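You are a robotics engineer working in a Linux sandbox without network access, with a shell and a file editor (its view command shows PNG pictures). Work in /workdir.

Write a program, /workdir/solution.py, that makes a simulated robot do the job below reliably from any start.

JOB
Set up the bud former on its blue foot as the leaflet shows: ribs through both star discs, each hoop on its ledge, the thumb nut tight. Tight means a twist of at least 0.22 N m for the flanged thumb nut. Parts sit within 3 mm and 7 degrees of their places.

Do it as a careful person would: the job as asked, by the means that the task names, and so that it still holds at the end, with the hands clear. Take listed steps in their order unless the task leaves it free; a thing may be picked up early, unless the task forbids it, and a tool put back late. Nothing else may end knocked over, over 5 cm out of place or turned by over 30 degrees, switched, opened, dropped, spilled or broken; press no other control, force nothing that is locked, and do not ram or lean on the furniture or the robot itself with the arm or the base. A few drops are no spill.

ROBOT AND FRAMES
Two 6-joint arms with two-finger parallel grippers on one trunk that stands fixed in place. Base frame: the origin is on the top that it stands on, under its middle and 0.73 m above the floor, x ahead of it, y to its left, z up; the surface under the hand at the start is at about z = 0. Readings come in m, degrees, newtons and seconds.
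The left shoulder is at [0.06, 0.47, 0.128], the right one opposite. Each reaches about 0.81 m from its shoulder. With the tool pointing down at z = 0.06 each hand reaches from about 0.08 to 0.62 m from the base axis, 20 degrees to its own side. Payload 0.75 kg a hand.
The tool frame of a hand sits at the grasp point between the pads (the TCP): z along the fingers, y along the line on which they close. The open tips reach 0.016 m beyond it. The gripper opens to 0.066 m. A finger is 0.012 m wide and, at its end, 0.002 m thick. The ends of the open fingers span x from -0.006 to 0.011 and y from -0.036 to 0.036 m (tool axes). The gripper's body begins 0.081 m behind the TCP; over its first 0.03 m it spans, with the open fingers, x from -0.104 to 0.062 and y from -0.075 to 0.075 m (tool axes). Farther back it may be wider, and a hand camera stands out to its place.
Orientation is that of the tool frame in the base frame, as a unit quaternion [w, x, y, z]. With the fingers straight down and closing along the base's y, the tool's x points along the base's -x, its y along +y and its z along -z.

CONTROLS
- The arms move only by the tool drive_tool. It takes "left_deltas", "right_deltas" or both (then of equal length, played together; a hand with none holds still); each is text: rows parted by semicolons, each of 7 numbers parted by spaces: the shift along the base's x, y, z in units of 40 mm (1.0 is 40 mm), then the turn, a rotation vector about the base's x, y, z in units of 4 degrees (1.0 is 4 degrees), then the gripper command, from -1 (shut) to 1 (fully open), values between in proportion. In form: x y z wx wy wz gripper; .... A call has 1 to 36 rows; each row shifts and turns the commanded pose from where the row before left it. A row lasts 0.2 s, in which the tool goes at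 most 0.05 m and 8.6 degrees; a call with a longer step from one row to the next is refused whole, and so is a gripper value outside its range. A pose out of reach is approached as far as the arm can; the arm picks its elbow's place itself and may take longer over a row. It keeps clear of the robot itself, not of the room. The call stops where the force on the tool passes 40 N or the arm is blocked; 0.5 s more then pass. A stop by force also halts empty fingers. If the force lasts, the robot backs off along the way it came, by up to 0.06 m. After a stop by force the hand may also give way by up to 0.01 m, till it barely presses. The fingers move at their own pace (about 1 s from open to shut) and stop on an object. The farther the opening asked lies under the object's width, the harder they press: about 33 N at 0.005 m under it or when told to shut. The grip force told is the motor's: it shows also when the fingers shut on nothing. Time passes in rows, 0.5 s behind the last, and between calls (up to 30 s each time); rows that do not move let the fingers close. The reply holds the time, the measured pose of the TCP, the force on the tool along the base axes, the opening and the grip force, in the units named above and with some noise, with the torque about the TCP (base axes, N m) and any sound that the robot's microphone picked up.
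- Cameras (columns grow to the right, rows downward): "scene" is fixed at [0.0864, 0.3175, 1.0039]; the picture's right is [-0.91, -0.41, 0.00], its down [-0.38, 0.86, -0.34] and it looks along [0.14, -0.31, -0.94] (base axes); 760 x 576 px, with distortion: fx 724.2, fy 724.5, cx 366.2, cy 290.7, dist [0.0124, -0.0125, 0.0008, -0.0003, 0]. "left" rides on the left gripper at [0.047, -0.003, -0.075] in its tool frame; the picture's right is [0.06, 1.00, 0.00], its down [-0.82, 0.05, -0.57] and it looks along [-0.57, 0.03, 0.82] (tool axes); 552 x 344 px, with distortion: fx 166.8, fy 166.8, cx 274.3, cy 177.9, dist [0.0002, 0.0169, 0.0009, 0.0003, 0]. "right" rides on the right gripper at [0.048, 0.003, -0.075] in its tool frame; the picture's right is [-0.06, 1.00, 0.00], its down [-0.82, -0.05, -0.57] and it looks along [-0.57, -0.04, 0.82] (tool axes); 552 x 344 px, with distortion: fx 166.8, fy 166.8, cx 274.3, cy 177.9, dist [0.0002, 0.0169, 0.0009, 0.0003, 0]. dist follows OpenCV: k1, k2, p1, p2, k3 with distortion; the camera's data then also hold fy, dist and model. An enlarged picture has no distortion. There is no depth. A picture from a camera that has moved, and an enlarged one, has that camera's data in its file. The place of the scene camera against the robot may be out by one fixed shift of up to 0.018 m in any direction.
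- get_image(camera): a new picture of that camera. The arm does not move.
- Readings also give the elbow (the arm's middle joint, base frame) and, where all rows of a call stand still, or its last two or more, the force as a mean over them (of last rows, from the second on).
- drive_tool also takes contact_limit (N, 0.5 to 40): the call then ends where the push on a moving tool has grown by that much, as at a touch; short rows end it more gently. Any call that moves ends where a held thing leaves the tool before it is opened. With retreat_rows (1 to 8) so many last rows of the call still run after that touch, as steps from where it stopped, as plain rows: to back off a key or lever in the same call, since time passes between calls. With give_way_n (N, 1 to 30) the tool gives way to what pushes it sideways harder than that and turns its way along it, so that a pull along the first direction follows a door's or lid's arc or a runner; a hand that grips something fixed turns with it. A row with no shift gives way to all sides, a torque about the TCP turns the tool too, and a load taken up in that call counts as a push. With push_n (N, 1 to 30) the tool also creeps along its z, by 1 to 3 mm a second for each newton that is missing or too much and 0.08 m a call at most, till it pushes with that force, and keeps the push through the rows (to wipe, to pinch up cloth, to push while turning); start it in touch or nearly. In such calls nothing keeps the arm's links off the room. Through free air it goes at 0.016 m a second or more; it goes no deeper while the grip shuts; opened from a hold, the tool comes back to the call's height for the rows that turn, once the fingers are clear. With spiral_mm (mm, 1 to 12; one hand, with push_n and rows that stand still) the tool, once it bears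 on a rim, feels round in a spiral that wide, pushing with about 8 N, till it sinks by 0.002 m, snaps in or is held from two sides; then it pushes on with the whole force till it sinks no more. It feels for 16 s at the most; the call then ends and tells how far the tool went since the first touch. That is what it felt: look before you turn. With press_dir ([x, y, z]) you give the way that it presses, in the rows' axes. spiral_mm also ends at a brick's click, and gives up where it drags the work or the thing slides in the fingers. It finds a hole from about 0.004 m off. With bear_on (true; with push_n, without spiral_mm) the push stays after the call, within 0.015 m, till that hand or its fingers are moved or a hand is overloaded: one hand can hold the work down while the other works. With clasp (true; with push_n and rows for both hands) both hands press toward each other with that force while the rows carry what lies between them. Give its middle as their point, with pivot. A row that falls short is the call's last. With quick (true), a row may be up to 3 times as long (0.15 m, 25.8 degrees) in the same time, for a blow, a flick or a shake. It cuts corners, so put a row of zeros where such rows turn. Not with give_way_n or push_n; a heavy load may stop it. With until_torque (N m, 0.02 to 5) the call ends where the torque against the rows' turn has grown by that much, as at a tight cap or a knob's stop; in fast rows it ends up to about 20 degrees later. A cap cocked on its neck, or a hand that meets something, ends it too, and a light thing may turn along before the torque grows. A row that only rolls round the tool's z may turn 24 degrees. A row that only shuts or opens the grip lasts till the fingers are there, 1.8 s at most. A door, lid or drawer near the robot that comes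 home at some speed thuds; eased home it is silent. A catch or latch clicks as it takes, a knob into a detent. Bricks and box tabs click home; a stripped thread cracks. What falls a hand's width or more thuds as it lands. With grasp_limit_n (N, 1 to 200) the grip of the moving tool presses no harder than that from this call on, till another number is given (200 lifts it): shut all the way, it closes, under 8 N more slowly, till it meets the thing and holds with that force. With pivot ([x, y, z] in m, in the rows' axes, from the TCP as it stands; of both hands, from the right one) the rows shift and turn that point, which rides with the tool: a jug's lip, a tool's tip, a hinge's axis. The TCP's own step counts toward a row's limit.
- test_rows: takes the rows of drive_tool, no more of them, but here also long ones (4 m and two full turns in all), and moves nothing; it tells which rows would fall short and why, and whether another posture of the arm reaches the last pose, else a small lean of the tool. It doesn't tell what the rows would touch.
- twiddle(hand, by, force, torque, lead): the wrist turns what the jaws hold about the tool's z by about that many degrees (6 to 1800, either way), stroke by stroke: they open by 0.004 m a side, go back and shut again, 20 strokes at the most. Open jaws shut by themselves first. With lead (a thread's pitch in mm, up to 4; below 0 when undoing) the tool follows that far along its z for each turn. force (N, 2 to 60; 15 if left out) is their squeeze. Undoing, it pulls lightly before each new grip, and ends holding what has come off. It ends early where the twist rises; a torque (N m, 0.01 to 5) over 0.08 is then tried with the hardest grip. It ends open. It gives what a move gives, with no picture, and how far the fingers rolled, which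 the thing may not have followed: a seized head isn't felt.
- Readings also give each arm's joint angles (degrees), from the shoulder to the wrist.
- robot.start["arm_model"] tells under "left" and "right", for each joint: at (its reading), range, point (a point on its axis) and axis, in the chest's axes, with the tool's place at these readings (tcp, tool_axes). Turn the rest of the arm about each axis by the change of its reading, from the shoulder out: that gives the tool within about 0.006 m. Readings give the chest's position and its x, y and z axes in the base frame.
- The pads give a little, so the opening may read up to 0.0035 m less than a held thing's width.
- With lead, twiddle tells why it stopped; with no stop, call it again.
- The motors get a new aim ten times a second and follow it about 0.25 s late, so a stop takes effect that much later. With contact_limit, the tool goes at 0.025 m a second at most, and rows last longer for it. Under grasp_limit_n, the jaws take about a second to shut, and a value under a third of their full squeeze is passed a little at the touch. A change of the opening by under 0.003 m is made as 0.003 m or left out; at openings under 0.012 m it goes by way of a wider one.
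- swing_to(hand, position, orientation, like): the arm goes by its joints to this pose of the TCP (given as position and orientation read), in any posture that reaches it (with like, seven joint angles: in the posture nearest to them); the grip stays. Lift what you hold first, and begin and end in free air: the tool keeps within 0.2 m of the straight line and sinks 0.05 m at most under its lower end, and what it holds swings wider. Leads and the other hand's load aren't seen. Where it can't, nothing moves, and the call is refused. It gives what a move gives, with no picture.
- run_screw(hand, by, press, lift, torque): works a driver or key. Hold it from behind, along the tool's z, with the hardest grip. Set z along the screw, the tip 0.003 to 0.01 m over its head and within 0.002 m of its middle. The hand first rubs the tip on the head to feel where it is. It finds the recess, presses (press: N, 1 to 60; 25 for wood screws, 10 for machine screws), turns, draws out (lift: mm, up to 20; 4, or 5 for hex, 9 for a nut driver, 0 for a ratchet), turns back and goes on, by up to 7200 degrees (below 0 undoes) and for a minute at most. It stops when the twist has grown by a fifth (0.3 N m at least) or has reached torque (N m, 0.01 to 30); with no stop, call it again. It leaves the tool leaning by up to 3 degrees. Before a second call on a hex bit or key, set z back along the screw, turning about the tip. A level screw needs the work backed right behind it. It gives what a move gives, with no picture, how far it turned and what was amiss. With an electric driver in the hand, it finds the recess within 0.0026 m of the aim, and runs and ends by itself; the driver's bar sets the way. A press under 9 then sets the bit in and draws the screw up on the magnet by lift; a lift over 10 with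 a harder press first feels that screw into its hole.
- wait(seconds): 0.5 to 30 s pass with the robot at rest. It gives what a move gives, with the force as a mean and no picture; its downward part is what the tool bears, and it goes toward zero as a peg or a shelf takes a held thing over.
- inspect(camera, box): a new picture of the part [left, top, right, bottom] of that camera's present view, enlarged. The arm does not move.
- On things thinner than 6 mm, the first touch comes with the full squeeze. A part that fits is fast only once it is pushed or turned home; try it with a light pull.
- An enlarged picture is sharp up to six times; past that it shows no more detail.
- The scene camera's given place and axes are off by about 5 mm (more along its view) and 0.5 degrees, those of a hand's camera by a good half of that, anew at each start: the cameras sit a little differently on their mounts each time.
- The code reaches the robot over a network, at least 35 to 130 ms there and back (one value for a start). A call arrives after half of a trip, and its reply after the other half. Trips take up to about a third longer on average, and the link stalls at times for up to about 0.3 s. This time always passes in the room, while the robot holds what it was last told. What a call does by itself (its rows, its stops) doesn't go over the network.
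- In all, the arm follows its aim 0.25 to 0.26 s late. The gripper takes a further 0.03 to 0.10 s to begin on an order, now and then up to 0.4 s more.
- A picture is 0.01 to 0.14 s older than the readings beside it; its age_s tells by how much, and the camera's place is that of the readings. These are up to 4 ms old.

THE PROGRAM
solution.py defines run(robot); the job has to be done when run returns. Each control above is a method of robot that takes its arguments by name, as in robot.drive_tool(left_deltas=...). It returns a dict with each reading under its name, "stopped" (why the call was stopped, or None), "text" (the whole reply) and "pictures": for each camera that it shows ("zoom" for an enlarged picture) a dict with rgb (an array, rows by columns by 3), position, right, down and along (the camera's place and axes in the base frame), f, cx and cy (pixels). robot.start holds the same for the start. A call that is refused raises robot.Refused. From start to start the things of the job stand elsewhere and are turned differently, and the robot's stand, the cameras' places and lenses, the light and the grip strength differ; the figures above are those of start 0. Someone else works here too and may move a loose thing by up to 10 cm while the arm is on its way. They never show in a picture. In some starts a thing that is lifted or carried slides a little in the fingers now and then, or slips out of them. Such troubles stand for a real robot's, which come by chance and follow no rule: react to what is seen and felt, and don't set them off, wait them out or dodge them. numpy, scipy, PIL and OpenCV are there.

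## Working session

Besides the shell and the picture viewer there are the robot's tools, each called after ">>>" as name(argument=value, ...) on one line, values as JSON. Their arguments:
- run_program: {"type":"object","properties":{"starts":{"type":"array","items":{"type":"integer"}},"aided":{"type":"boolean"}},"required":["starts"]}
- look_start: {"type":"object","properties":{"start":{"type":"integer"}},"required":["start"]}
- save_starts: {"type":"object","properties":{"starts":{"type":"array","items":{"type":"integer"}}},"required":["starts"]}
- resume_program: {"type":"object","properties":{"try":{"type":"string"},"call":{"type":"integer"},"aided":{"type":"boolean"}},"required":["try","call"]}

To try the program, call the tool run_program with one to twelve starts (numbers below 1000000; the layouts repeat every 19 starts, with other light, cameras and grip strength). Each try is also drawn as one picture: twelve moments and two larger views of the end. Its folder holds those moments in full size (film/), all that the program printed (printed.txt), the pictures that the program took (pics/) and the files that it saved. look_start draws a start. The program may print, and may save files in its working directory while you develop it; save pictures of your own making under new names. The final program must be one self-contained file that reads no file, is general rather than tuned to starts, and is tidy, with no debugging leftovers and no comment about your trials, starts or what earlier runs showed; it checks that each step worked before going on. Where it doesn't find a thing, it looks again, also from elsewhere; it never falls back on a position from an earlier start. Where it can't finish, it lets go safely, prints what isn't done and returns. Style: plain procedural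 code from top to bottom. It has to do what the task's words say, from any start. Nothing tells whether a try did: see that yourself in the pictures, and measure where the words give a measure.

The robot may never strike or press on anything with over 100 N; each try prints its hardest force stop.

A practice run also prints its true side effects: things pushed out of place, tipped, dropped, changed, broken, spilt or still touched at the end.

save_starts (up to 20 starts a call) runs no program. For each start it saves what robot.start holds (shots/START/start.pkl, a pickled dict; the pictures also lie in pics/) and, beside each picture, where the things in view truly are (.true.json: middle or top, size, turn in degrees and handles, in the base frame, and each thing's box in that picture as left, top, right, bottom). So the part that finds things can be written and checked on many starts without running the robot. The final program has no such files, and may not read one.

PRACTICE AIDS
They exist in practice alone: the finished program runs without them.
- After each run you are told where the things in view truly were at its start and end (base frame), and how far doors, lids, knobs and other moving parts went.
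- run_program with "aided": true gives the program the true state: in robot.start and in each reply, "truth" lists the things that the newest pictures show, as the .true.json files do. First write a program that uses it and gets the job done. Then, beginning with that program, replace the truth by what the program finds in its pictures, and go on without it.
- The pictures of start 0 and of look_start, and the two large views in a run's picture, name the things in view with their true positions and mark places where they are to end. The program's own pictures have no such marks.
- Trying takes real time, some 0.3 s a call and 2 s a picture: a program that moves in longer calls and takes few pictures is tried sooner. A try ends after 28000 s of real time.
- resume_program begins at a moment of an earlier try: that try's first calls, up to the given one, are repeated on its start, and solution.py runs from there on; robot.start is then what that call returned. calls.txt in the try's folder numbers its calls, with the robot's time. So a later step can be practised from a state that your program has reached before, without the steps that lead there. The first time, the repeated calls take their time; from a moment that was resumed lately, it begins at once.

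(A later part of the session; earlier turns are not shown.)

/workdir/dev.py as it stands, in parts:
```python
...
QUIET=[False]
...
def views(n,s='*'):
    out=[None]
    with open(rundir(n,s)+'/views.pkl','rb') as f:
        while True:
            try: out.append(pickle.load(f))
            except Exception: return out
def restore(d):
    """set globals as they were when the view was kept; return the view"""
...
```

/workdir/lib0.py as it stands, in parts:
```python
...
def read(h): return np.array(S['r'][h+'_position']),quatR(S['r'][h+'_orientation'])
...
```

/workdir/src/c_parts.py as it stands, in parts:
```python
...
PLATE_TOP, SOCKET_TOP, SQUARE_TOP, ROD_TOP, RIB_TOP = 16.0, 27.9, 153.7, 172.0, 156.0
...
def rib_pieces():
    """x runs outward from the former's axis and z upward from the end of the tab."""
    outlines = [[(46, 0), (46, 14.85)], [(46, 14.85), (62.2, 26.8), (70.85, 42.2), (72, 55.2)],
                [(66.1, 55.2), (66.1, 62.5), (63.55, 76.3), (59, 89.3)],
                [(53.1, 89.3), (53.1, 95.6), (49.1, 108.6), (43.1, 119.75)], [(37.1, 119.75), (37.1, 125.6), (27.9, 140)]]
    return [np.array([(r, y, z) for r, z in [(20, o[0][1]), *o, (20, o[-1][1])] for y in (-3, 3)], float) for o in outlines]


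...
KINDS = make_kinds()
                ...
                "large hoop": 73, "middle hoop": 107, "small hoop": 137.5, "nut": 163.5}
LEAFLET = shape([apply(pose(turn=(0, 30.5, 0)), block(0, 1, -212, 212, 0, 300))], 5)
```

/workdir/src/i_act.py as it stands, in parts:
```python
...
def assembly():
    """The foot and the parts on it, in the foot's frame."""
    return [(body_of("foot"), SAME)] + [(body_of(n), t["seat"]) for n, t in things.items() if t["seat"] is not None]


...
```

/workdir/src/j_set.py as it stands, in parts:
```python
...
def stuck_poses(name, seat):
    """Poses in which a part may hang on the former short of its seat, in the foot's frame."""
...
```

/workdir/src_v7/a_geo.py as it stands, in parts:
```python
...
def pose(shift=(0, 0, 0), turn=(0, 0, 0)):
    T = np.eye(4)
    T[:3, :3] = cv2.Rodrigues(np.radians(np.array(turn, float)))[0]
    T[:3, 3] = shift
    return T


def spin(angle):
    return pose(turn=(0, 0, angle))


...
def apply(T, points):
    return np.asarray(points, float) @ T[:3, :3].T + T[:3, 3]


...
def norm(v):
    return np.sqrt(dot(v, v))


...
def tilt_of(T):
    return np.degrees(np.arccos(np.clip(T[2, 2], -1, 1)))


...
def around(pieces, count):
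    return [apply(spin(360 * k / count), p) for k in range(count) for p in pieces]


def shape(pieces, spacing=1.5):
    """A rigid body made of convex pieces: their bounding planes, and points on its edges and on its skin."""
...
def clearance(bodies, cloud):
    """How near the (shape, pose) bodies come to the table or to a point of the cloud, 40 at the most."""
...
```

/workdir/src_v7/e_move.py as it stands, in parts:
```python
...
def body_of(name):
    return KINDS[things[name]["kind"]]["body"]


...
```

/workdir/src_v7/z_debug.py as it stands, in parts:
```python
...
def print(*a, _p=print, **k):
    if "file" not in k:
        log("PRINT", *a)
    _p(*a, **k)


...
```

```bash
cd /workdir && cat src/i_act.py src/k_run.py
```

```text
# ---------------------------------------------------------------- taking and holding parts

PADS = pose((2.5, 0, 10))
TAB = np.array([33.0, 0, 0])


def look_at(camera, name, poses, margin):
    return picture(camera, np.vstack([apply(T, KINDS[things[name]["kind"]]["hull"]["corners"]) for T in poses]), margin)


def sight(view, name, poses, doubt, spread):
    """Look for a part within doubt millimetres of one of the poses. Returns its pose and how well the view shows it."""
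    reach = doubt * view["f"][0] / max(apply(inv(view["T"]), apply(poses[0], body_of(name)["middle"]))[2], 40)
    T, share, _ = match(view, [(body_of(name), SAME)], poses, min(reach, 90), spread, bodies([name]))
    keep("sight", view, name=name, T=T, share=share)
    return T, share


def assembly():
    """The foot and the parts on it, in the foot's frame."""
    return [(body_of("foot"), SAME)] + [(body_of(n), t["seat"]) for n, t in things.items() if t["seat"] is not None]


def foot_in(view):
    """Where a view shows the foot with the parts on it, if it does."""
    F = levelled(things["foot"]["T"])
    loose = bodies(["foot"] + [n for n, t in things.items() if t["seat"] is not None])
    T, share, _ = match(view, assembly(), [F], 40, (3, 3, 2, 0.4, 0.4, 0.7), loose)
    log("foot", share, gap(things["foot"]["T"], T))
    keep("foot", view, name="foot", T=T, share=share)
    return T if share > 0.4 else None


def sight_foot(hand, points, needed=True):
    """Take the foot's place as this hand's camera sees it from here, so that the arm's own errors cancel."""
    view = picture(hand, apply(things["foot"]["T"], points), 10)
    F = foot_in(view)
    if F is not None:
        things["foot"]["T"] = F
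    elif needed:
        raise Trouble("the foot is not where it was")
    return view


def side_views(name, T):
    """The observing hand's view of a part at the former, if it has one, set right by where it shows the foot."""
    if state["observer"] is None:
        return []
    view = look_at(state["observer"], name, [T], 15)
    F = foot_in(view)
    return [] if F is None else [dict(view, T=on_foot(inv(F)) @ view["T"])]


def sight_in_all(views, name, poses, doubt, spread):
    """Look for a part in the last of the views and fit it to them all, unless they bear out the first pose better."""
    seeds = poses[0], sight(views[-1], name, poses, doubt, spread)[0]
    return max((fit(views, [(body_of(name), SAME)], T, spread, bodies([name]), (5, 3, 2))[:2] for T in seeds), key=lambda f: f[1])


def holding(hand):
    return max(arms[hand]["width"] - 5, 0.4) < opening_now(hand) < arms[hand]["width"] + 3


def check_hold(hand):
    """Measure how the part sits in the fingers. It may have slid, or swung about the pads."""
    arm, name, before, pads = arms[hand], arms[hand]["load"], part_pose(hand), tool_pose(hand) @ PADS
    if not holding(hand):
        raise Trouble(f"the {name} has slipped in the fingers")
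    if name in HOOPS:
        return
    axes = np.kron(np.eye(2), pads[:3, :3])
    axes[:3, 3:] = np.radians(np.cross(pads[:3, :3].T, before[:3, 3] - pads[:3, 3])).T
    spread = axes @ np.diag(np.square([1, 0.7, 1, 1.2, 2, 1.2])) @ axes.T
    best, best_share = before, 0
    for swing, doubt, enough in ((0, 2, 0.8), (6, 9 if state["observer"] else 2, 0.65), (39, 12, 0)):
        poses = [pads @ pose(turn=a * Y) @ inv(pads) @ before for a in sorted(range(-swing, swing + 1, 3), key=abs)]
        if swing != 6:
            views = [look_at(hand, name, poses, doubt + 8)] + side_views(name, before)
        T, share = sight_in_all(views, name, poses, doubt, spread)
        log("hold", swing, share, gap(SAME, inv(pads) @ T @ inv(before) @ pads), opening_now(hand))
        if share > best_share + 0.06:
            best, best_share = T, share
        if best_share > enough:
            break
    if best_share < 0.4:
        raise Trouble(f"the camera does not make out the {name} in the fingers")
    arm["hold"] = inv(tool_pose(hand)) @ best


def sight_rack(hand, name):
    """A rib seen edge on tells little of its place, so go by the whole rack. It may lean any way in its socket."""
    T, group = things[name]["T"], [n for n in ["rack", *racked()] if not missing([n])]
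    parts, view = [(body_of(n), inv(T) @ things[n]["T"]) for n in group], look_at(hand, name, [T], 25)
    T = match(view, parts, [T], 50, (5, 5, 2, 0.7, 0.7, 1), bodies(group))[0]
    leaning = [T @ pose(TAB, (a, b, 0)) @ pose(-TAB) for a, b in product((0, -4.5, 4.5), (0, -5, 5))]
    (_, upright), (P, share) = [sight(view, name, poses, 1.5, (1.5, 1.5, 2, 1, 1, 1.5)) for poses in ([T], leaning)]
    log("racked", upright, share, gap(T, P))
    return P if share > upright + 0.12 else T


def take(hand, name, turn, G, width):
    """Close the fingers on a part, guided by the hand's camera."""
    arm, T = arms[hand], things[name]["T"] @ turn
    arm["width"] = width
    set_jaws(hand, jaws_for(width))
    travel(hand, joints_to(arm, backed(arm, T @ G, 50)))
    T, doubt = (sight_rack(hand, name), 1.5) if name in racked() else (T, 10)
    for back, within in ((18, 3), (0, (0.9, 1, 1.8) if "disc" in name else (1.3, 1.8, 1.8))):
        view = look_at(hand, name, [T], doubt + 7)
        sideways = 2.5 if arms[other(hand)]["load"] else doubt
        T, share = sight(view, name, [T], doubt, (sideways, sideways, 2, 0.7, 0.7, 2))
        log("see", name, share, gap(things[name]["T"] @ turn, T))
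        if share < 0.55:
            let_go(hand)
            lose(name)
            raise Trouble(f"the {name} is not where it was")
        things[name]["T"], doubt = T, min(doubt, 3)
        land(hand, backed(arm, T @ G, back), within, backed(arm, T @ G, back + 9), PADS[:3, 3])
    set_jaws(hand, 0)
    log("shut", opening_now(hand), state["readings"][hand + "_finger_force"], gap(tool_pose(hand), T @ G))
    things[name]["touched"] = True
    if not holding(hand):
        let_go(hand)
        lose(name)
        raise Trouble(f"the fingers missed the {name}")
    hold = inv(tool_pose(hand)) @ squared([view], things[name]["kind"], T)
    hold[1, 3] += inv(G)[1, 3] - hold[1, 3]
    arm.update(load=name, hold=hold)


def let_go(hand):
    """Ease off, open the fingers and draw them back."""
    arm = arms[hand]
    if arm["load"]:
        things[arm["load"]]["T"], arm["load"] = part_pose(hand), None
    follow(hand, [joints_now(hand)] * 2, False)
    set_jaws(hand, jaws_for(arm["width"]))
    glide(hand, backed(arm, tool_pose(hand), 45), 4, False)


def carry(hand, poses, pace):
    """Bring the held part straight through the poses."""
    stops = [tool_pose(hand)] + [T @ inv(arms[hand]["hold"]) for T in poses]
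    follow(hand, [joints_now(hand)] + [q for A, B in zip(stops, stops[1:]) for q in line(hand, A, B, pace)[1:]], False)


def lift_clear(hand):
    """Lift the held part out of whatever it stands in, the former included."""
    name, T = arms[hand]["load"], part_pose(hand)
    x, y, z = apply(inv(things["foot"]["T"]), T[:3, 3])
    if name in RIBS and np.hypot(x, y) < 40 and z < 70:
        up = pose(max(PLATE_TOP + 20 - z, 0) * Z) @ T
        carry(hand, [up, up @ pose((42 - np.hypot(x, y), 0, 0))], 3)
    elif name not in RIBS + HOOPS and np.hypot(x, y) < 15 and z < ROD_TOP + 14:
        carry(hand, [pose((ROD_TOP + 14 - z) * Z) @ T], 4)
    elif z < ROD_TOP:
        carry(hand, [P for P in way_out(things[name]["kind"], T) if P[2, 3] < ROD_TOP + 50], 4)


def pick(names, whim):
    """Pick up the first of the parts that a hand can take."""
    plan = next(filter(None, (plan_pick(name, whim) for name in names)), None)
    if plan is None:
        raise Trouble(f"no hand can take the {names[0]}")
    hand = plan[0]
    park(other(hand))
    take(*plan)
    lift_clear(hand)
    check_hold(hand)
    return hand


def hand_over(giver, meeting, turn, G, width):
    """Pass the held part to the other hand in the air."""
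    arm, name, taker = arms[giver], arms[giver]["load"], other(giver)
    log("HANDOVER", name, giver, meeting[:3, 3])
    park(taker)
    travel(giver, joints_to(arm, meeting @ inv(arm["hold"])))
    check_hold(giver)
    things[name]["T"] = part_pose(giver)
    take(taker, name, turn, G, width)
    let_go(giver)
    check_hold(taker)
    park(giver)
    return taker


def put_down(hand):
    """Lower the held part, as it hangs, to a place on the table with room for it to tip over, and let it go."""
    arm, name, T = arms[hand], arms[hand]["load"], part_pose(hand)
    kind, cloud, options = things[name]["kind"], obstacles(hand), []
    hull, G = KINDS[kind]["hull"], inv(arm["hold"])
    low = min(apply(P, body["corners"])[:, 2].min() for body, P in [(hull, T), *hand_solids(tool_pose(hand), FULL_OPENING)])
    for place, turn in product(table_grid(40), range(0, 360, 45)):
        P = pose(place + 2 * Z) @ spin(turn) @ pose(-np.r_[apply(T, hull["middle"])[:2], low]) @ T
        space = norm(cloud[::5] - place).min()
        if space > 60 and clearance([(hull, pose(30 * Z) @ P)], cloud + 30 * Z) > 25:
            lane = reach_lane(hand, P @ G, arm["width"]) + [(way_out(kind, P)[-1] @ G, arm["width"])]
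            options.append((norm(place - T[:3, 3]) / 100 + max(150 - space, 0) / 8, lane, P))
    P = best_lane(hand, options, cloud)[1]
    if P is None:
        raise Trouble(f"there is no free place for the {name}")
    travel(hand, joints_to(arm, way_out(kind, P)[-1] @ G))
    carry(hand, way_out(kind, P)[-2::-1] + [P], 3)
    let_go(hand)
    lose(name)


# ---------------------------------------------------------------- the job

STEPS = ["short sleeve", "wide disc", "long sleeve", "narrow disc"] + 8 * ["rib"] + HOOPS + ["nut"]


def install(kind, mishaps):
    """Set one part of a kind, going on from however things are. A hand that cannot set its part passes it on."""
    hand = next((h for h in arms if arms[h]["load"]), None)
    if hand and mishaps % 3 == 0:
        put_down(hand)
    if not any(arm["load"] for arm in arms.values()):
        if mishaps or missing(pending(kind)) == pending(kind):
            find_again(pending(kind))
        names = sorted((name for name in pending(kind) if not missing([name])), key=lambda name: -things[name]["T"][0, 3])
        if not names:
            raise Trouble(f"the {kind} is nowhere to be seen")
        hand = pick(np.roll(names, -(mishaps // 3)).tolist(), min(mishaps, 3))
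    for _ in range(4):
        held = hand, arms[hand]["load"], inv(arms[hand]["hold"]), arms[hand]["width"]
        cost, placing = best_place(*held, obstacles(hand, (), False))
        passing, plan = plan_handover(*held, placings(other(hand), held[1])) if cost > HANDOVER_COST + 3 else (np.inf, None)
        if placing and cost < HANDOVER_COST + passing:
            return set_part(hand, *placing)
        if plan is None:
            break
        hand = hand_over(hand, *plan)
    raise Trouble(f"no hand can set the {kind}")


def draw_back():
    """Bring both hands into free air, each with its part if it still holds one."""
    state["observer"] = None
    for hand in sorted(arms, key=lambda h: arms[h]["load"] is not None):
        name = arms[hand]["load"]
        if name and holding(hand):
            lift_clear(hand)
        elif name or room(hand, joints_now(hand), obstacles(hand)) < 15:
            let_go(hand)
            if name:
                lose(name)


def do_step(kind, left, mishaps):
    """Do one step of the leaflet, with so many parts of its kind left. After a mishap the hands draw back first."""
    if mishaps:
        draw_back()
        hand = min(arms, key=lambda h: (arms[h]["load"] is not None, h != nearest_hand(things["foot"]["T"][:3, 3])))
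        find_foot(hand)
        if "last set" in state and missing(state["last set"][:1]):
            confirm(hand, *state["last set"])
    if len(pending(kind)) == left:
        install(kind, mishaps)
    if kind == "nut":
        tighten()


def stand_down(mishaps):
    """Put down whatever is still held and bring both hands clear."""
    draw_back()
    for hand in sorted(arms, reverse=mishaps % 2):
        if arms[hand]["load"]:
            put_down(hand)
        park(hand)


def persist(action, *details):
    """Go on trying an action, which is told the number of mishaps so far. Returns whether it worked in the end."""
    for mishaps in range(9):
        try:
            action(*details, mishaps)
            return True
        except (Trouble, state["robot"].Refused) as trouble:
            print(f"Mishap: {trouble}")
    return False


def run(robot):
    start_up(robot)
    steps = list(STEPS)
    if persist(survey):
        while steps and persist(do_step, steps[0], len(pending(steps[0]))):
            steps.pop(0)
            checkpoint(steps[:1])
    if not persist(stand_down):
        steps.append("bringing the hands clear")
    print("Not done: " + ", ".join(steps) if steps else "The bud former is set up and its nut is tight.")
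```

```bash
cd /workdir && cat src/j_set.py src/z_debug.py; cat t70.py
```

```text
# ---------------------------------------------------------------- setting parts

NUT_PITCH = 1.25
ROLL = np.eye(6)[5]


def post_observer(hand, seat, yaw):
    """A hand's camera sees its rib only edge on, so bring the other hand to where it sees most of it from the side."""
    eye, S, name = other(hand), on_foot(seat), arms[hand]["load"]
    arm, target, best = arms[eye], apply(S, (30, 0, 50)), (0, None)
    work = [b for T in way_in("rib", seat, 0, yaw) for b in solids(arms[hand], joints_to(arms[hand], T @ inv(arms[hand]["hold"])), 16)]
    cloud = np.vstack([obstacles(eye, (), False)] + [apply(T, body["skin"]) for body, T in work])
    for turn, tilt in product(range(-90, 91, 15), (50, 65, 80)):
        q = joints_to(arm, gazing(arm, target, 300, turn, tilt))
        if strain(arm, q) < 3 and room(eye, q, cloud) > 30:
            view = dict(state["lenses"][eye], T=eye_pose(arm, q, arm["cal"]))
            points, _ = seen_edges(view, [(body_of(name), S @ pose((0, 0, 14)))], bodies([name]) + work[8:12])
            best = min(best, (-(points[:, 2] < 90).sum() * (0.3 + abs(unit(target - view["T"][:3, 3]) @ S[:3, 1])), q), key=cheapness)
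    log("observer", best[0])
    if best[1] is not None:
        travel(eye, best[1])
        state["observer"] = eye


def land_part(hand, T, within, back, point=(0, 0, 0)):
    grasp_pose = inv(arms[hand]["hold"])
    land(hand, T @ grasp_pose, within, T @ pose(back) @ grasp_pose, apply(arms[hand]["hold"], point))


def sway_about(hand, T, sway):
    """Circle the held part twice about the pose T, by shifts and turns in its own axes."""
    arm, t = arms[hand], np.linspace(0, 4 * np.pi, 21)
    swing = np.stack([np.cos(t), np.sin(t), 0 * t, np.sin(t / 2), 0 * t, np.sin(t / 2)], 1) * sway
    swing *= np.clip(4 - np.abs(2 * t / np.pi - 4), 0, 1)[:, None]
    tools = [T @ pose(s[:3], s[3:]) @ inv(arm["hold"]) for s in swing]
    follow(hand, [joints_now(hand)] + [joints_to(arm, eased(arm, P, 1.5)) for P in tools], False)


def feed(hand, goal, sway):
    """Push the held part down to the goal. Where it catches, sway it ever wider under a light push."""
    size, last, caught = 0.4, np.inf, np.inf
    for _ in range(40):
        left = part_pose(hand)[2, 3] - goal[2, 3]
        log("feed", left, gap(part_pose(hand), goal), np.array(state["readings"][hand + "_contact_force"]))
        if left < 2:
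            return
        if last - left > 1.5:
            carry(hand, [pose(max(left - 8, -3) * Z) @ goal], 3)
        elif size < 4.5 or caught - left > 4:
            size, caught = 1.2 if caught - left > 4 else size + 0.8, left
            log("sway", size)
            sway_about(hand, pose((left - 8) * Z) @ goal, size * sway)
        else:
            break
        last = left
    raise Trouble(f"the {arms[hand]['load']} does not go on")


def at_height(seat, z):
    return on_foot(pose((z - seat[2, 3]) * Z) @ seat)


def thread_on(hand, seat, drop):
    """Put the held part over the rod's tip and on down to just above its seat. The nut stays on the tip."""
    name = arms[hand]["load"]
    lowest = seat[2, 3] + max(drop, 2 if name == "nut" else 12)
    entry = max(SQUARE_TOP - 10, lowest)
    sight_foot(hand, rod(20, 90, ROD_TOP))
    land_part(hand, at_height(seat, ROD_TOP + 4), 1.5, 9 * Z)
    feed(hand, at_height(seat, entry), np.array([1, 1, 0, 0, 0, 1.2 if "disc" in name else 0]))
    for z in np.linspace(entry, lowest, int((entry - lowest + 10) / 20) + 1)[1:]:
        carry(hand, [at_height(seat, z)], 3)
        log("down", gap(part_pose(hand), at_height(seat, z)))
        if part_pose(hand)[2, 3] - z > 11:
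            break
    check_hold(hand)


def lay_hoop(hand, seat, drop):
    """Lower the held hoop over the ribs, its far side first."""
    name = arms[hand]["load"]
    sight_foot(hand, rod(50, 90, ROD_TOP))
    carry(hand, way_in(name, seat, drop)[1:4], 4)
    sight_foot(hand, rod(60, 70, ROD_TOP))
    land_part(hand, way_in(name, seat, drop)[3], 1.2, (0, -6, 7), KINDS[name]["radius"] * Y)
    carry(hand, way_in(name, seat, drop)[4:], 3)
    log("laid", gap(part_pose(hand), way_in(name, seat, drop)[-1]), opening_now(hand), np.array(state["readings"][hand + "_contact_force"]))
    keep("laid", picture("scene", [things["foot"]["T"][:3, 3] + 80 * Z], 130))


def rib_offset(hand, seat, point):
    return apply(inv(on_foot(seat)) @ part_pose(hand), point) - point


def enter_slot(hand, seat, disc, view, yaw):
    """Lead the rib's inner edge into a disc's slot: one corner first, swept across the slot's mouth."""
    radius, D = KINDS[disc]["body"]["corners"][:, 0].max(), things[disc]["T"]
    T, share = sight(view, disc, [D @ spin(a) for a in range(-4, 5)], 1, (0.3, 0.3, 0.3, 0.2, 0.2, 1))
    middle = np.radians(gap(D, T)[5]) * radius if share > 0.6 and len(pending("rib")) == 8 else 0
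    edge = np.array([20, 0, SEAT_HEIGHTS[disc] - PLATE_TOP - 16])
    mouth, way = radius - 20 - 0.07 * (edge[2] - 20), np.sign(yaw)
    for side in middle + np.array([0, 1.5, -1.5, 3, -3]):
        sweep = [rib_pose(seat, mouth + out, side + way * across, 20, 4, yaw) for out, across in ((4, -2), (-1.5, -2), (-4.5, 3))]
        land_part(hand, sweep[0], (2, 1, 3), 9 * X, edge)
        carry(hand, sweep[1:] + [rib_pose(seat, mouth - 7, side, 20, 4)], 1)
        check_hold(hand)
        log("entered", disc, side, way, radius - 20 - rib_offset(hand, seat, edge)[0])
        if rib_offset(hand, seat, edge)[0] < radius - 23:
            return
        carry(hand, [rib_pose(seat, mouth + 8, side, 20, 4)], 3)
    raise Trouble(f"the rib does not go into the {disc}")


def enter_socket(hand, seat):
    """Set the rib's tab down, each time where the socket is likeliest to be after the misses so far, till it sinks in."""
    grid = np.mgrid[-4:4.1:0.2, -3:3.1:0.2].reshape(2, -1).T
    odds, drift = np.exp(-0.5 * ((grid / (1.3, 0.9)) ** 2).sum(1)), np.zeros(2)
    for hop in range(12):
        out, side = max(grid, key=lambda g: odds @ np.exp(-norm(grid - g) ** 2)) - drift
        carry(hand, [rib_pose(seat, out, side, 16), rib_pose(seat, out, side, 3)], 2)
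        if hop % 2 and rib_offset(hand, seat, TAB)[2] > 8:
            sway_about(hand, rib_pose(seat, out, side, 4), np.array([1.5, 1.5, 0, 0, 0, 0]))
        check_hold(hand)
        at = rib_offset(hand, seat, TAB)
        log("hop", hop, out, side, at)
        if norm(at[:2]) > 8:
            break
        if at[2] < 8:
            carry(hand, [rib_pose(seat, *at[:2], -1)], 2)
            return
        drift += (at[:2] - (out, side) - drift) / 2
        odds *= 1 - 0.8 * np.exp(-0.5 * (norm(grid - at[:2]) / 0.5) ** 2)
        carry(hand, [rib_pose(seat, *at[:2], 19)], 3)
    raise Trouble("the rib does not go into its socket")


def slot_in(hand, seat, yaw):
    """Slide the held rib sideways into both discs' slots, and then down into its socket."""
    sight_foot(hand, rod(50, 14, 120))
    check_hold(hand)
    view = picture(hand, apply(on_foot(seat), block(0, 45, -25, 25, 36, 104)), 5)
    enter_slot(hand, seat, "wide disc", view, yaw)
    enter_slot(hand, seat, "narrow disc", view, yaw / 2)
    carry(hand, [rib_pose(seat, 1, 0)], 2)
    check_hold(hand)
    enter_socket(hand, seat)


def stuck_poses(name, seat):
    """Poses in which a part may hang on the former short of its seat, in the foot's frame."""
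    if name in HOOPS:
        perches = [(0, r, z) for r, z in ((66, 85), (56, 107), (48, 125), (39, 140), (23, 158)) if z > seat[2, 3]]
        return [spin(a) @ pose(perch, tilt * X) @ pose(-KINDS[name]["radius"] * Y)
                for perch, a, tilt in product(perches, range(0, 360, 15), range(8, 70, 8))]
    return [pose(z * Z) @ seat for z in np.arange(-8 * (name == "nut"), 25 if name in RIBS else ROD_TOP + 1 - seat[2, 3], 4)]


def confirm(hand, name, seat):
    """Look for a part that was let go on the former: on its seat, or stuck on the way there."""
    thing = things[name]
    for poses, doubt in (([seat], 4), ([seat, *stuck_poses(name, seat)], 10 if name in HOOPS else 4)):
        frame = rod(60, 50, ROD_TOP) if name in RIBS + HOOPS else rod(15, seat[2, 3] - 10, poses[-1][2, 3] + 40)
        thing["T"] = on_foot(seat) if len(poses) == 1 else None
        views = [sight_foot(hand, frame, False)] + side_views(name, on_foot(seat))
        T, share = sight_in_all(views, name, [on_foot(P) for P in poses], doubt, (2, 2, 3, 2, 2, 3))
        off = gap(on_foot(seat), T)
        log("SET", name, share, off)
        if share > 0.55 and norm(np.r_[off[:2], max(off[2], 0)]) < 3.5 and norm(off[3:5]) < 3.5:
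            thing["seat"] = seat
            return
    if share > 0.55:
        thing["T"] = T


def set_part(hand, seat, drop, yaw):
    arm, name = arms[hand], arms[hand]["load"]
    log("PLACE", name, hand, "drop", drop, azimuth(on_foot(seat)[:3, 0]))
    state["last set"] = name, seat
    park(other(hand))
    travel(hand, joints_to(arm, eased(arm, way_in(things[name]["kind"], seat, 0)[0] @ inv(arm["hold"]), 4)))
    try:
        if name in RIBS:
            post_observer(hand, seat, yaw)
            slot_in(hand, seat, yaw)
        else:
            check_hold(hand)
            (lay_hoop if name in HOOPS else thread_on)(hand, seat, drop)
    except Trouble as trouble:
        log("TROUBLE", trouble)
        if holding(hand):
            raise
    let_go(hand)
    lose(name)
    confirm(hand, name, seat)
    state["observer"] = None
    if things[name]["seat"] is None:
        raise Trouble(f"the {name} is not in its place")


def over_nut(hand, place, twist, back=0):
    """The tool's pose in which the wrist's twist alone turns the nut: upright, or as nearly so as the arm reaches."""
    arm, knob = arms[hand], place + 13 * Z
    for lean in np.arange(0, 8, 0.5):
        T = pose(knob) @ spin(azimuth(knob - arm["shoulder"])) @ pose(turn=(0, 180 - lean - back / 2, 0)) @ pose((0, 0, -10 - back))
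        if joints_to(arm, T)[2] > 18:
            break
    return T @ spin(twist)


def twist_now(hand):
    """The torque with which the thing in the fingers resists being screwed on."""
    return -np.array(state["readings"][hand + "_torque"]) @ tool_pose(hand)[:3, 2]


def wring(hand):
    """Turn the nut on degree by degree, since the fingers slip off it under twice the twist asked for. Returns the twist."""
    q, twists = joints_now(hand), [0, 0]
    for more in range(1, 10):
        drive(hand, [q + lag(q, ROLL) + more * ROLL] * 3)
        twists.append(twist_now(hand))
        if min(twists[-2:]) > 0.32:
            break
    log("twists", np.array(twists))
    return sorted(twists)[-2]


def screw_on(hand, place):
    """Turn the nut by three quarters of a turn, or till it bears and then a little more. Returns the twist reached."""
    end = joints_to(arms[hand], over_nut(hand, place - 0.75 * NUT_PITCH * Z, 135))
    for _ in range(30):
        path = np.linspace(joints_now(hand), end, int(abs(end[5] - joints_now(hand)[5]) / 2.6) + 1)
        if len(path) < 3:
            break
        try:
            drive(hand, [q + lag(q, ROLL) for q in path[1:37]], until_torque=0.12)
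            log("turned", twist_now(hand), joints_now(hand) - path[:37][-1])
            if twist_now(hand) < 0.15:
                continue
        except Trouble as trouble:
            log("STOP", trouble, twist_now(hand))
            if not holding(hand):
                raise
        twist = wring(hand)
        if twist > 0.2:
            return twist
    return 0


def tighten():
    """Screw the nut down stroke by stroke, till it lies on the ribs and holds a twist well over the one asked for."""
    nut, hand = things["nut"], nearest_hand(things["foot"]["T"][:3, 3])
    arm, height, twist = arms[hand], nut["seat"][2, 3], 0
    arm["width"] = 29
    park(other(hand))
    set_jaws(hand, jaws_for(29))
    travel(hand, joints_to(arm, over_nut(hand, on_foot(nut["seat"])[:3, 3], -135, 28)))
    for _ in range(24):
        seat, nut["seat"] = nut["seat"], None
        view = sight_foot(hand, rod(45, 110, 185), False)
        poses = [at_height(seat, z) @ spin(a) for z in np.arange(RIB_TOP, ROD_TOP, 3) for a in (0, 10, 20)]
        T, share = sight(view, "nut", poses, 3, (1, 1, 2, 1, 1, 5))
        log("NUT", share, gap(things["foot"]["T"], T))
        if share < 0.45:
            lose("nut")
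            raise Trouble("the nut is not on the rod")
        before, height = height, np.clip(apply(inv(things["foot"]["T"]), T[:3, 3])[2], RIB_TOP, SEAT_HEIGHTS["nut"])
        nut["seat"] = pose((height - seat[2, 3]) * Z) @ seat
        if twist > 0.28 and min(before, height) < RIB_TOP + 3:
            return
        place = np.r_[T[:2, 3], on_foot(nut["seat"])[2, 3]]
        land(hand, over_nut(hand, place, -135), (1.5, 2, 2.5), over_nut(hand, place, -135, 12), PADS[:3, 3])
        set_jaws(hand, 0)
        if not holding(hand):
            raise Trouble("the fingers missed the nut")
        twist = screw_on(hand, place)
        follow(hand, [joints_now(hand)] * 2, False)
        set_jaws(hand, jaws_for(29))
        follow(hand, list(np.linspace(joints_now(hand), joints_to(arm, over_nut(hand, place, -135)), 36)), False)
        glide(hand, over_nut(hand, place, -135, 20), 4, False)
    raise Trouble("the nut does not come tight")


import pickle, time, traceback
np.set_printoptions(precision=2, suppress=True, linewidth=200)
LOG = open("log.txt", "w")
KEPT = [0]
SEEN = set()
T0 = time.time()


def log(*a):
    print("%6.1f %4d" % (state["readings"]["clock"], time.time() - T0), *[round(float(x), 2) if isinstance(x, (float, np.floating)) else x for x in a], file=LOG, flush=True)


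def keep(tag, view, **k):
    KEPT[0] += 1
    log("pic", KEPT[0], tag, *[v for n, v in k.items() if isinstance(v, float)], k.get("name", ""))
    d = {n: v for n, v in view.items() if isinstance(n, str) and n not in ("slopes", "fingers", "rgb", "maps")}
    d["png"] = cv2.imencode(".png", view["rgb"])[1]
    d.update(tag=tag, info=k, things={n: dict(t) for n, t in things.items()}, fixtures={n: f[1] for n, f in fixtures.items()},
             arms={h: dict(a) for h, a in arms.items()}, readings={n: v for n, v in state["readings"].items() if n not in ("pictures", "text", "truth")})
    with open("views.pkl", "ab") as f:
        pickle.dump(d, f)


class Counting:
    def __init__(self, robot, calls=0):
        self._r, self.calls = robot, calls

    def __getattr__(self, name):
        f = getattr(self._r, name)
        if name in ("start", "Refused"):
            return f

        def call(**k):
            self.calls += 1
            r = f(**k)
            if name == "drive_tool":
                t = r["text"].split("\n")[0]
                import re
                key = re.sub(r"[-0-9.]+", "#", t)[:60]
                if key not in SEEN:
                    SEEN.add(key); log("TEXT", r["text"][:400].replace("\n", " | "))
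            return r
        return call


def checkpoint(tag):
    import zlib
    log("CHECKPOINT", tag, state["robot"].calls)
    lenses = {c: {k: (np.zeros_like(v) if k == "rgb" else v) for k, v in l.items() if isinstance(k, str) and k not in ("slopes", "maps")} for c, l in state["lenses"].items()}
    st = {k: v for k, v in state.items() if k not in ("robot", "lenses", "readings")}
    st.update(lenses=lenses, readings={n: v for n, v in state["readings"].items() if n not in ("pictures", "text", "truth")})
    open("state_%d.pkl" % state["robot"].calls, "wb").write(zlib.compress(pickle.dumps(dict(state=st, arms=arms, things=things, fixtures=fixtures, calls=state["robot"].calls))))


_start_up, _survey, _run = start_up, survey, run


def start_up(robot):
    if "RESUME" not in globals():
        return _start_up(Counting(robot))
    import base64, zlib
    ds = [pickle.loads(zlib.decompress(base64.b64decode(r))) for r in RESUME]
    d = min(ds, key=lambda d: abs(d["state"]["readings"]["clock"] - robot.start["clock"]) + 1000 * sum(norm(np.array(d["state"]["readings"][h + "_position"]) - robot.start[h + "_position"]) for h in ("left", "right")))
    state.update(d["state"], robot=Counting(robot, d["calls"])); arms.update(d["arms"]); things.update(d["things"]); fixtures.update(d["fixtures"])
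    state.setdefault("observer", None)
    for arm in arms.values():
        arm.setdefault("doubt", AIM_DOUBT); arm.setdefault("width", 66)
    for t in things.values():
        t.setdefault("last", []); t.setdefault("touched", t["seat"] is not None)
        if t["seat"] is not None and t["kind"] != "nut":
            STEPS.remove(t["kind"])


def survey(mishaps):
    if "RESUME" not in globals():
        _survey(mishaps)
        log("MISSING", missing(things))
        checkpoint("survey")


def print(*a, _p=print, **k):
    if "file" not in k:
        log("PRINT", *a)
    _p(*a, **k)


def run(robot):
    try:
        _run(robot)
    except Exception:
        log(traceback.format_exc()); print(traceback.format_exc()[-250:])
    log("END")


_play, _follow = play, follow


def play(hand, steps, **options):
    arm = arms[hand]
    arm.setdefault("true", read_pose(hand))
    for s in steps:
        arm["true"] = nudged(arm["true"], s)
    try:
        _play(hand, steps, **options)
    except Trouble:
        arm["true"] = read_pose(hand)
        raise


def follow(hand, path, free=True):
    arm, before = arms[hand], joints_now(hand)
    _follow(hand, path, free)
    if free and np.abs(joints_now(hand) - path[-1]).max() > 2.5:
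        log("BIG MISS", joints_now(hand) - path[-1], state["readings"]["text"][:300].replace("\n", " | "))
    with open("moves.pkl", "ab") as f:
        pickle.dump(dict(hand=hand, path=np.array(path), before=before, after=joints_now(hand), true=joints_for(arm, arm["true"]), free=free, load=arm["load"],
                         clock=state["readings"]["clock"], force=state["readings"][hand + "_contact_force"], torque=state["readings"][hand + "_torque"]), f)
from dev import *
QUIET[0]=True
ims=[]
for r,s,ids,tr in ((30,152,(259,268,300),(326,-14,98)),(30,154,(248,254,287),(330,-5,106))):
    V=views(r,s); n='large hoop'
    for i in ids:
        v=restore(V[i]); things['foot']['T']=V[i]['info']['T']; things[n]['T']=None; seat=pose(73*Z); t0=time.time()
        T,sh=sight_in_all([v],n,[on_foot(P) for P in [seat,*stuck_poses(n,seat)]],10,(2,2,3,2,2,3))
        print(s,i,'%.2f'%sh,apply(inv(things['foot']['T']),T[:3,3]),np.array(tr)-(320,-30,0),tilt_of(T),time.time()-t0)
        ims.append(overlay(v,[(body_of(n),T)],bodies([n])+v['fingers'],sc=.85,text='%d %d'%(s,i)))
show(ims,3)
```

```bash
cd /workdir && cat dev.py | head -120; python3 - <<'E'
import re
s=open('src/j_set.py').read()
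old=s[s.index('        return [spin(a) @ pose(perch, tilt * X)'):s.index('    return [pose(z * Z) @ seat for z in np.arange(-8')]
new='''        poses = [spin(a) @ pose(perch, tilt * X) @ pose(-KINDS[name]["radius"] * Y)
                 for perch, a, tilt in product(perches, range(0, 360, 15), range(8, 70, 6))]
        return [P for P in poses if clearance(assembly(), apply(P, body_of(name)["skin"])) > -2.5]
'''
s=s.replace(old,new)
open('src/j_set.py','w').write(s)
E
cat > t71.py <<'E'
from dev import *
QUIET[0]=True
V=views(30,152); v=restore(V[259]); n='large hoop'; seat=pose(73*Z)
t0=time.time(); P=stuck_poses(n,seat); print(len(P),time.time()-t0)
import collections
print(collections.Counter((round(tilt_of(p)),round(p[2,3]),round(norm(p[:2,3]))) for p in P))
E
python3 t71.py
```

```text
import pickle,glob,sys,time,os,json
for f in sorted(glob.glob('/workdir/src/[a-y]_*.py')): exec(compile(open(f).read(),f,'exec'))
np.set_printoptions(precision=2,suppress=True,linewidth=200)
QUIET=[False]
def log(*a):
    if not QUIET[0]: print(*[round(float(x), 2) if isinstance(x, (float, np.floating)) else x for x in a])
def keep(*a,**k): pass
def rundir(n,s='*'): return glob.glob('/workdir/runs/%03d_*start%s'%(n,s))[0]
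def views(n,s='*'):
    out=[None]
    with open(rundir(n,s)+'/views.pkl','rb') as f:
        while True:
            try: out.append(pickle.load(f))
            except Exception: return out
def restore(d):
    """set globals as they were when the view was kept; return the view"""
    things.clear(); things.update({n:dict(t) for n,t in d['things'].items()}); arms.update({h:dict(a) for h,a in d['arms'].items()}); state['readings']=d['readings']
    for n,T in d['fixtures'].items():
        if n in fixtures: fixtures[n]=(fixtures[n][0],T)
        elif n=='leaflet': fixtures[n]=(LEAFLET,T)
    v=make_view(dict(rgb=cv2.imdecode(d['png'],1),right=X,down=Y,along=Z,position=(0,0,0),f=1,cx=0,cy=0))
    v.update({k:d[k] for k in ('T','f','centre','dist','q') if k in d})
    cam=min(arms,key=lambda h:norm(tool_pose(h)[:3,3]-v['T'][:3,3])) if 'q' in d else 'scene'; v['camera']=cam
    v['fingers']=[b for hand in arms for b in solids(arms[hand], joints_now(hand), opening_now(hand))[:2 if hand == cam else 4]]
    return v
def overlay(view,bs,others=(),sc=1.0,col=(0,255,0),im=None,text=''):
    if im is None: im=cv2.resize(view['rgb'],None,fx=sc,fy=sc,interpolation=cv2.INTER_CUBIC if sc>1 else cv2.INTER_AREA)
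    if len(bs):
        p,a=seen_edges(view,bs,others,1500)
        for u,v in (project(view,p)+0.5)*sc-0.5: cv2.circle(im,(int(u*16),int(v*16)),9,col,-1,cv2.LINE_AA,4)
    if text: cv2.putText(im,text,(4,14),0,0.5,(0,0,0),3,cv2.LINE_AA); cv2.putText(im,text,(4,14),0,0.5,(255,255,0),1,cv2.LINE_AA)
    return im
def show(ims,cols=2,name='a'):
    h=max(i.shape[0] for i in ims);w=max(i.shape[1] for i in ims)
    g=np.zeros((h*((len(ims)+cols-1)//cols),w*cols,3),np.uint8)
    for k,i in enumerate(ims): g[(k//cols)*h:(k//cols)*h+i.shape[0],(k%cols)*w:(k%cols)*w+i.shape[1]]=i
    cv2.imwrite(f'/workdir/v/{name}.png',g[...,::-1])
def back(view,uv,z):
    d=view['T'][:3,:3]@np.r_[(np.array(uv)-view['centre'])/view['f'],1]; e=view['T'][:3,3]
    return e+d*(z-e[2])/d[2]
class Mock:
    """kinematic stand-in: rows move the pose exactly"""
    def __init__(s,n):
        s.start=pickle.load(open(f'/workdir/shots/{n}/start.pkl','rb')); s.r={k:v for k,v in s.start.items() if k!='pictures'}; s.rows=0
    def drive_tool(s,**k):
        for h in('left','right'):
            for row in k.get(h+'_deltas','').split(';') if h+'_deltas' in k else ():
                v=np.array(row.split(),float); assert norm(v[:3])*40<=50 and norm(v[3:6])*4<=8.6,row
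                w,x,y,z=s.r[h+'_orientation']; q=(Rotation.from_rotvec(v[3:6]*4,degrees=True)*Rotation.from_quat([x,y,z,w])).as_quat()
                s.r[h+'_orientation']=[q[3],*q[:3]]; s.r[h+'_position']=np.array(s.r[h+'_position'])+v[:3]*0.04; s.r[h+'_grip_width']=(v[6]+1)*0.033; s.r['clock']+=0.2
        s.r['clock']+=0.6
        return dict(s.r)

NAMES={'short sleeve':'short sleeve','long sleeve':'long sleeve','wide star disc':'wide disc','narrow star disc':'narrow disc','large former hoop':'large hoop','middle former hoop':'middle hoop','small former hoop':'small hoop','flanged thumb nut':'nut'}
def truth(s):
    """true poses of layout s"""
    out={}; ribs={}
    for f in glob.glob(f'/workdir/shots/{s%19}/pics/*.true.json'):
        for t in json.load(open(f))['things']:
            c=np.array(t['centre'])*1000
            if t['name']=='plywood rib': ribs[round(c[0])]=(c,t['yaw']); continue
            n=NAMES[t['name']]; H=KINDS[n]['body']['middle'][2]
            out[n]=pose(c,(0,0,t['yaw']))@(pose(turn=(0,90,0)) if 'sleeve' in n and c[2]<13 else SAME)@pose((0,0,-H))
            if 'sleeve' in n and c[2]<13: out[n]=pose(c,(0,0,-8))@spin(90+0)@pose(turn=(0,90,0))@pose((0,0,-H)) 
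    c,yaw=ribs[min(ribs)]; out['rack']=R=pose(c,(0,0,yaw))@pose((-46,0,-70))
    for k in range(8): out[f'rib {k+1}']=R@pose((0,36*k,0))
    return out
def load_state(n,s,k):
    """restore the k-th checkpoint"""
    import zlib
    fs=sorted(glob.glob(rundir(n,s)+'/state_*.pkl'),key=lambda f:int(f.split('_')[-1][:-4]))
    d=pickle.loads(zlib.decompress(open(fs[k],'rb').read()))
    for a,b in ((state,'state'),(arms,'arms'),(things,'things'),(fixtures,'fixtures')): a.clear(); a.update(d[b])
    return fs[k]
795 0.9763600826263428
Counter({(8, 75, 3): 24, (14, 68, 1): 24, (68, 21, 40): 24, (8, 97, 13): 24, (14, 90, 11): 24, (20, 83, 9): 24, (26, 77, 6): 24, (8, 115, 21): 24, (14, 108, 19): 24, (20, 101, 17): 24, (26, 95, 14): 24, (32, 88, 11): 24, (44, 77, 2): 24, (8, 130, 30): 24, (14, 123, 28): 24, (20, 116, 26): 24, (26, 110, 23): 24, (32, 103, 20): 24, (38, 97, 16): 24, (44, 92, 11): 24, (8, 148, 46): 24, (14, 141, 44): 24, (20, 134, 42): 24, (26, 128, 39): 24, (32, 121, 36): 24, (38, 115, 32): 24, (44, 110, 27): 24, (50, 87, 6): 19, (20, 61, 1): 16, (38, 64, 1): 16, (50, 72, 3): 16, (50, 105, 22): 16, (56, 82, 0): 13, (62, 79, 6): 10, (62, 97, 10): 9, (26, 55, 4): 8, (32, 70, 3): 8, (38, 82, 7): 8, (68, 94, 3): 4, (56, 100, 16): 4})
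```

```bash
cd /workdir && python3 - <<'E'
s=open('src/j_set.py').read()
s=s.replace('''clearance(assembly(), apply(P, body_of(name)["skin"])) > -2.5]''','''clearance([(BUD, pose(PLATE_TOP * Z))], apply(P, body_of(name)["skin"])) > -7]''')
open('src/j_set.py','w').write(s)
s=open('src/c_parts.py').read()
s=s.replace('LEAFLET = shape','BUD = shape([np.vstack(around(rib_pieces(), 16))], 10)\nLEAFLET = shape')
open('src/c_parts.py','w').write(s)
E
python3 t71.py; python3 t70.py
```

```text
1160 0.24064922332763672
Counter({(8, 75, 3): 24, (14, 68, 1): 24, (20, 61, 1): 24, (26, 55, 4): 24, (32, 48, 7): 24, (38, 42, 11): 24, (44, 37, 16): 24, (50, 32, 21): 24, (56, 27, 27): 24, (62, 24, 33): 24, (68, 21, 40): 24, (8, 97, 13): 24, (14, 90, 11): 24, (20, 83, 9): 24, (26, 77, 6): 24, (32, 70, 3): 24, (38, 64, 1): 24, (44, 59, 6): 24, (50, 54, 11): 24, (56, 49, 17): 24, (62, 46, 23): 24, (68, 43, 30): 24, (8, 115, 21): 24, (14, 108, 19): 24, (20, 101, 17): 24, (26, 95, 14): 24, (32, 88, 11): 24, (38, 82, 7): 24, (44, 77, 2): 24, (50, 72, 3): 24, (56, 67, 9): 24, (62, 64, 15): 24, (68, 61, 22): 24, (8, 130, 30): 24, (14, 123, 28): 24, (20, 116, 26): 24, (26, 110, 23): 24, (32, 103, 20): 24, (38, 97, 16): 24, (44, 92, 11): 24, (8, 148, 46): 24, (14, 141, 44): 24, (20, 134, 42): 24, (26, 128, 39): 24, (32, 121, 36): 24, (38, 115, 32): 24, (44, 110, 27): 24, (50, 105, 22): 24, (50, 87, 6): 8})
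152 259 0.34 [-0.81 -0.94 72.67] [ 6 16 98] 0.7134567850153904 9.302087545394897
152 268 0.72 [ 7.59 20.88 93.38] [ 6 16 98] 36.299054142176274 9.374664783477783
152 300 0.91 [ -1.03 -20.82  30.41] [ 6 16 98] 49.46643121694072 8.435976028442383
154 248 0.48 [ -5.24 -12.92  43.17] [ 10  25 106] 38.17708567633602 9.264748334884644
154 254 0.28 [-0.56  0.88 72.07] [ 10  25 106] 0.9016684601477216 9.190116882324219
154 287 0.28 [-0.38  0.87 72.57] [ 10  25 106] 1.0392618415758856 8.844464540481567
```

```bash
cd /workdir && python3 - <<'E'
s=open('src/j_set.py').read()
old=s[s.index('        poses = [spin(a) @ pose(perch, tilt * X)'):s.index('    return [pose(z * Z) @ seat for z in np.arange(-8')]
new='''        poses = [spin(a) @ pose(perch, tilt * X) @ pose(-KINDS[name]["radius"] * Y)
                 for perch, a, tilt in product(perches, range(0, 360, 15), range(8, 70, 6))]
        return [P for P in poses if apply(P, body_of(name)["corners"])[:, 2].min() > 25]
'''
s=s.replace(old,new)
open('src/j_set.py','w').write(s)
s=open('src/c_parts.py').read()
s=s.replace('BUD = shape([np.vstack(around(rib_pieces(), 16))], 10)\n','')
open('src/c_parts.py','w').write(s)
E
python3 t70.py
```

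```text
152 259 0.68 [ 7.91 16.92 97.46] [ 6 16 98] 35.87402509152355 7.1766862869262695
152 268 0.72 [ 7.59 20.88 93.38] [ 6 16 98] 36.299054142176274 6.428021669387817
152 300 0.55 [ 13.02 -45.36 145.57] [ 6 16 98] 17.71097327699832 6.25788688659668
154 248 0.52 [-0.52 -4.49 57.51] [ 10  25 106] 18.558106352759943 6.842629432678223
154 254 0.52 [  3.72  13.93 102.86] [ 10  25 106] 59.18557760071051 6.503990173339844
154 287 0.37 [  3.29  13.16 101.88] [ 10  25 106] 60.35755372866371 6.853478670120239
```

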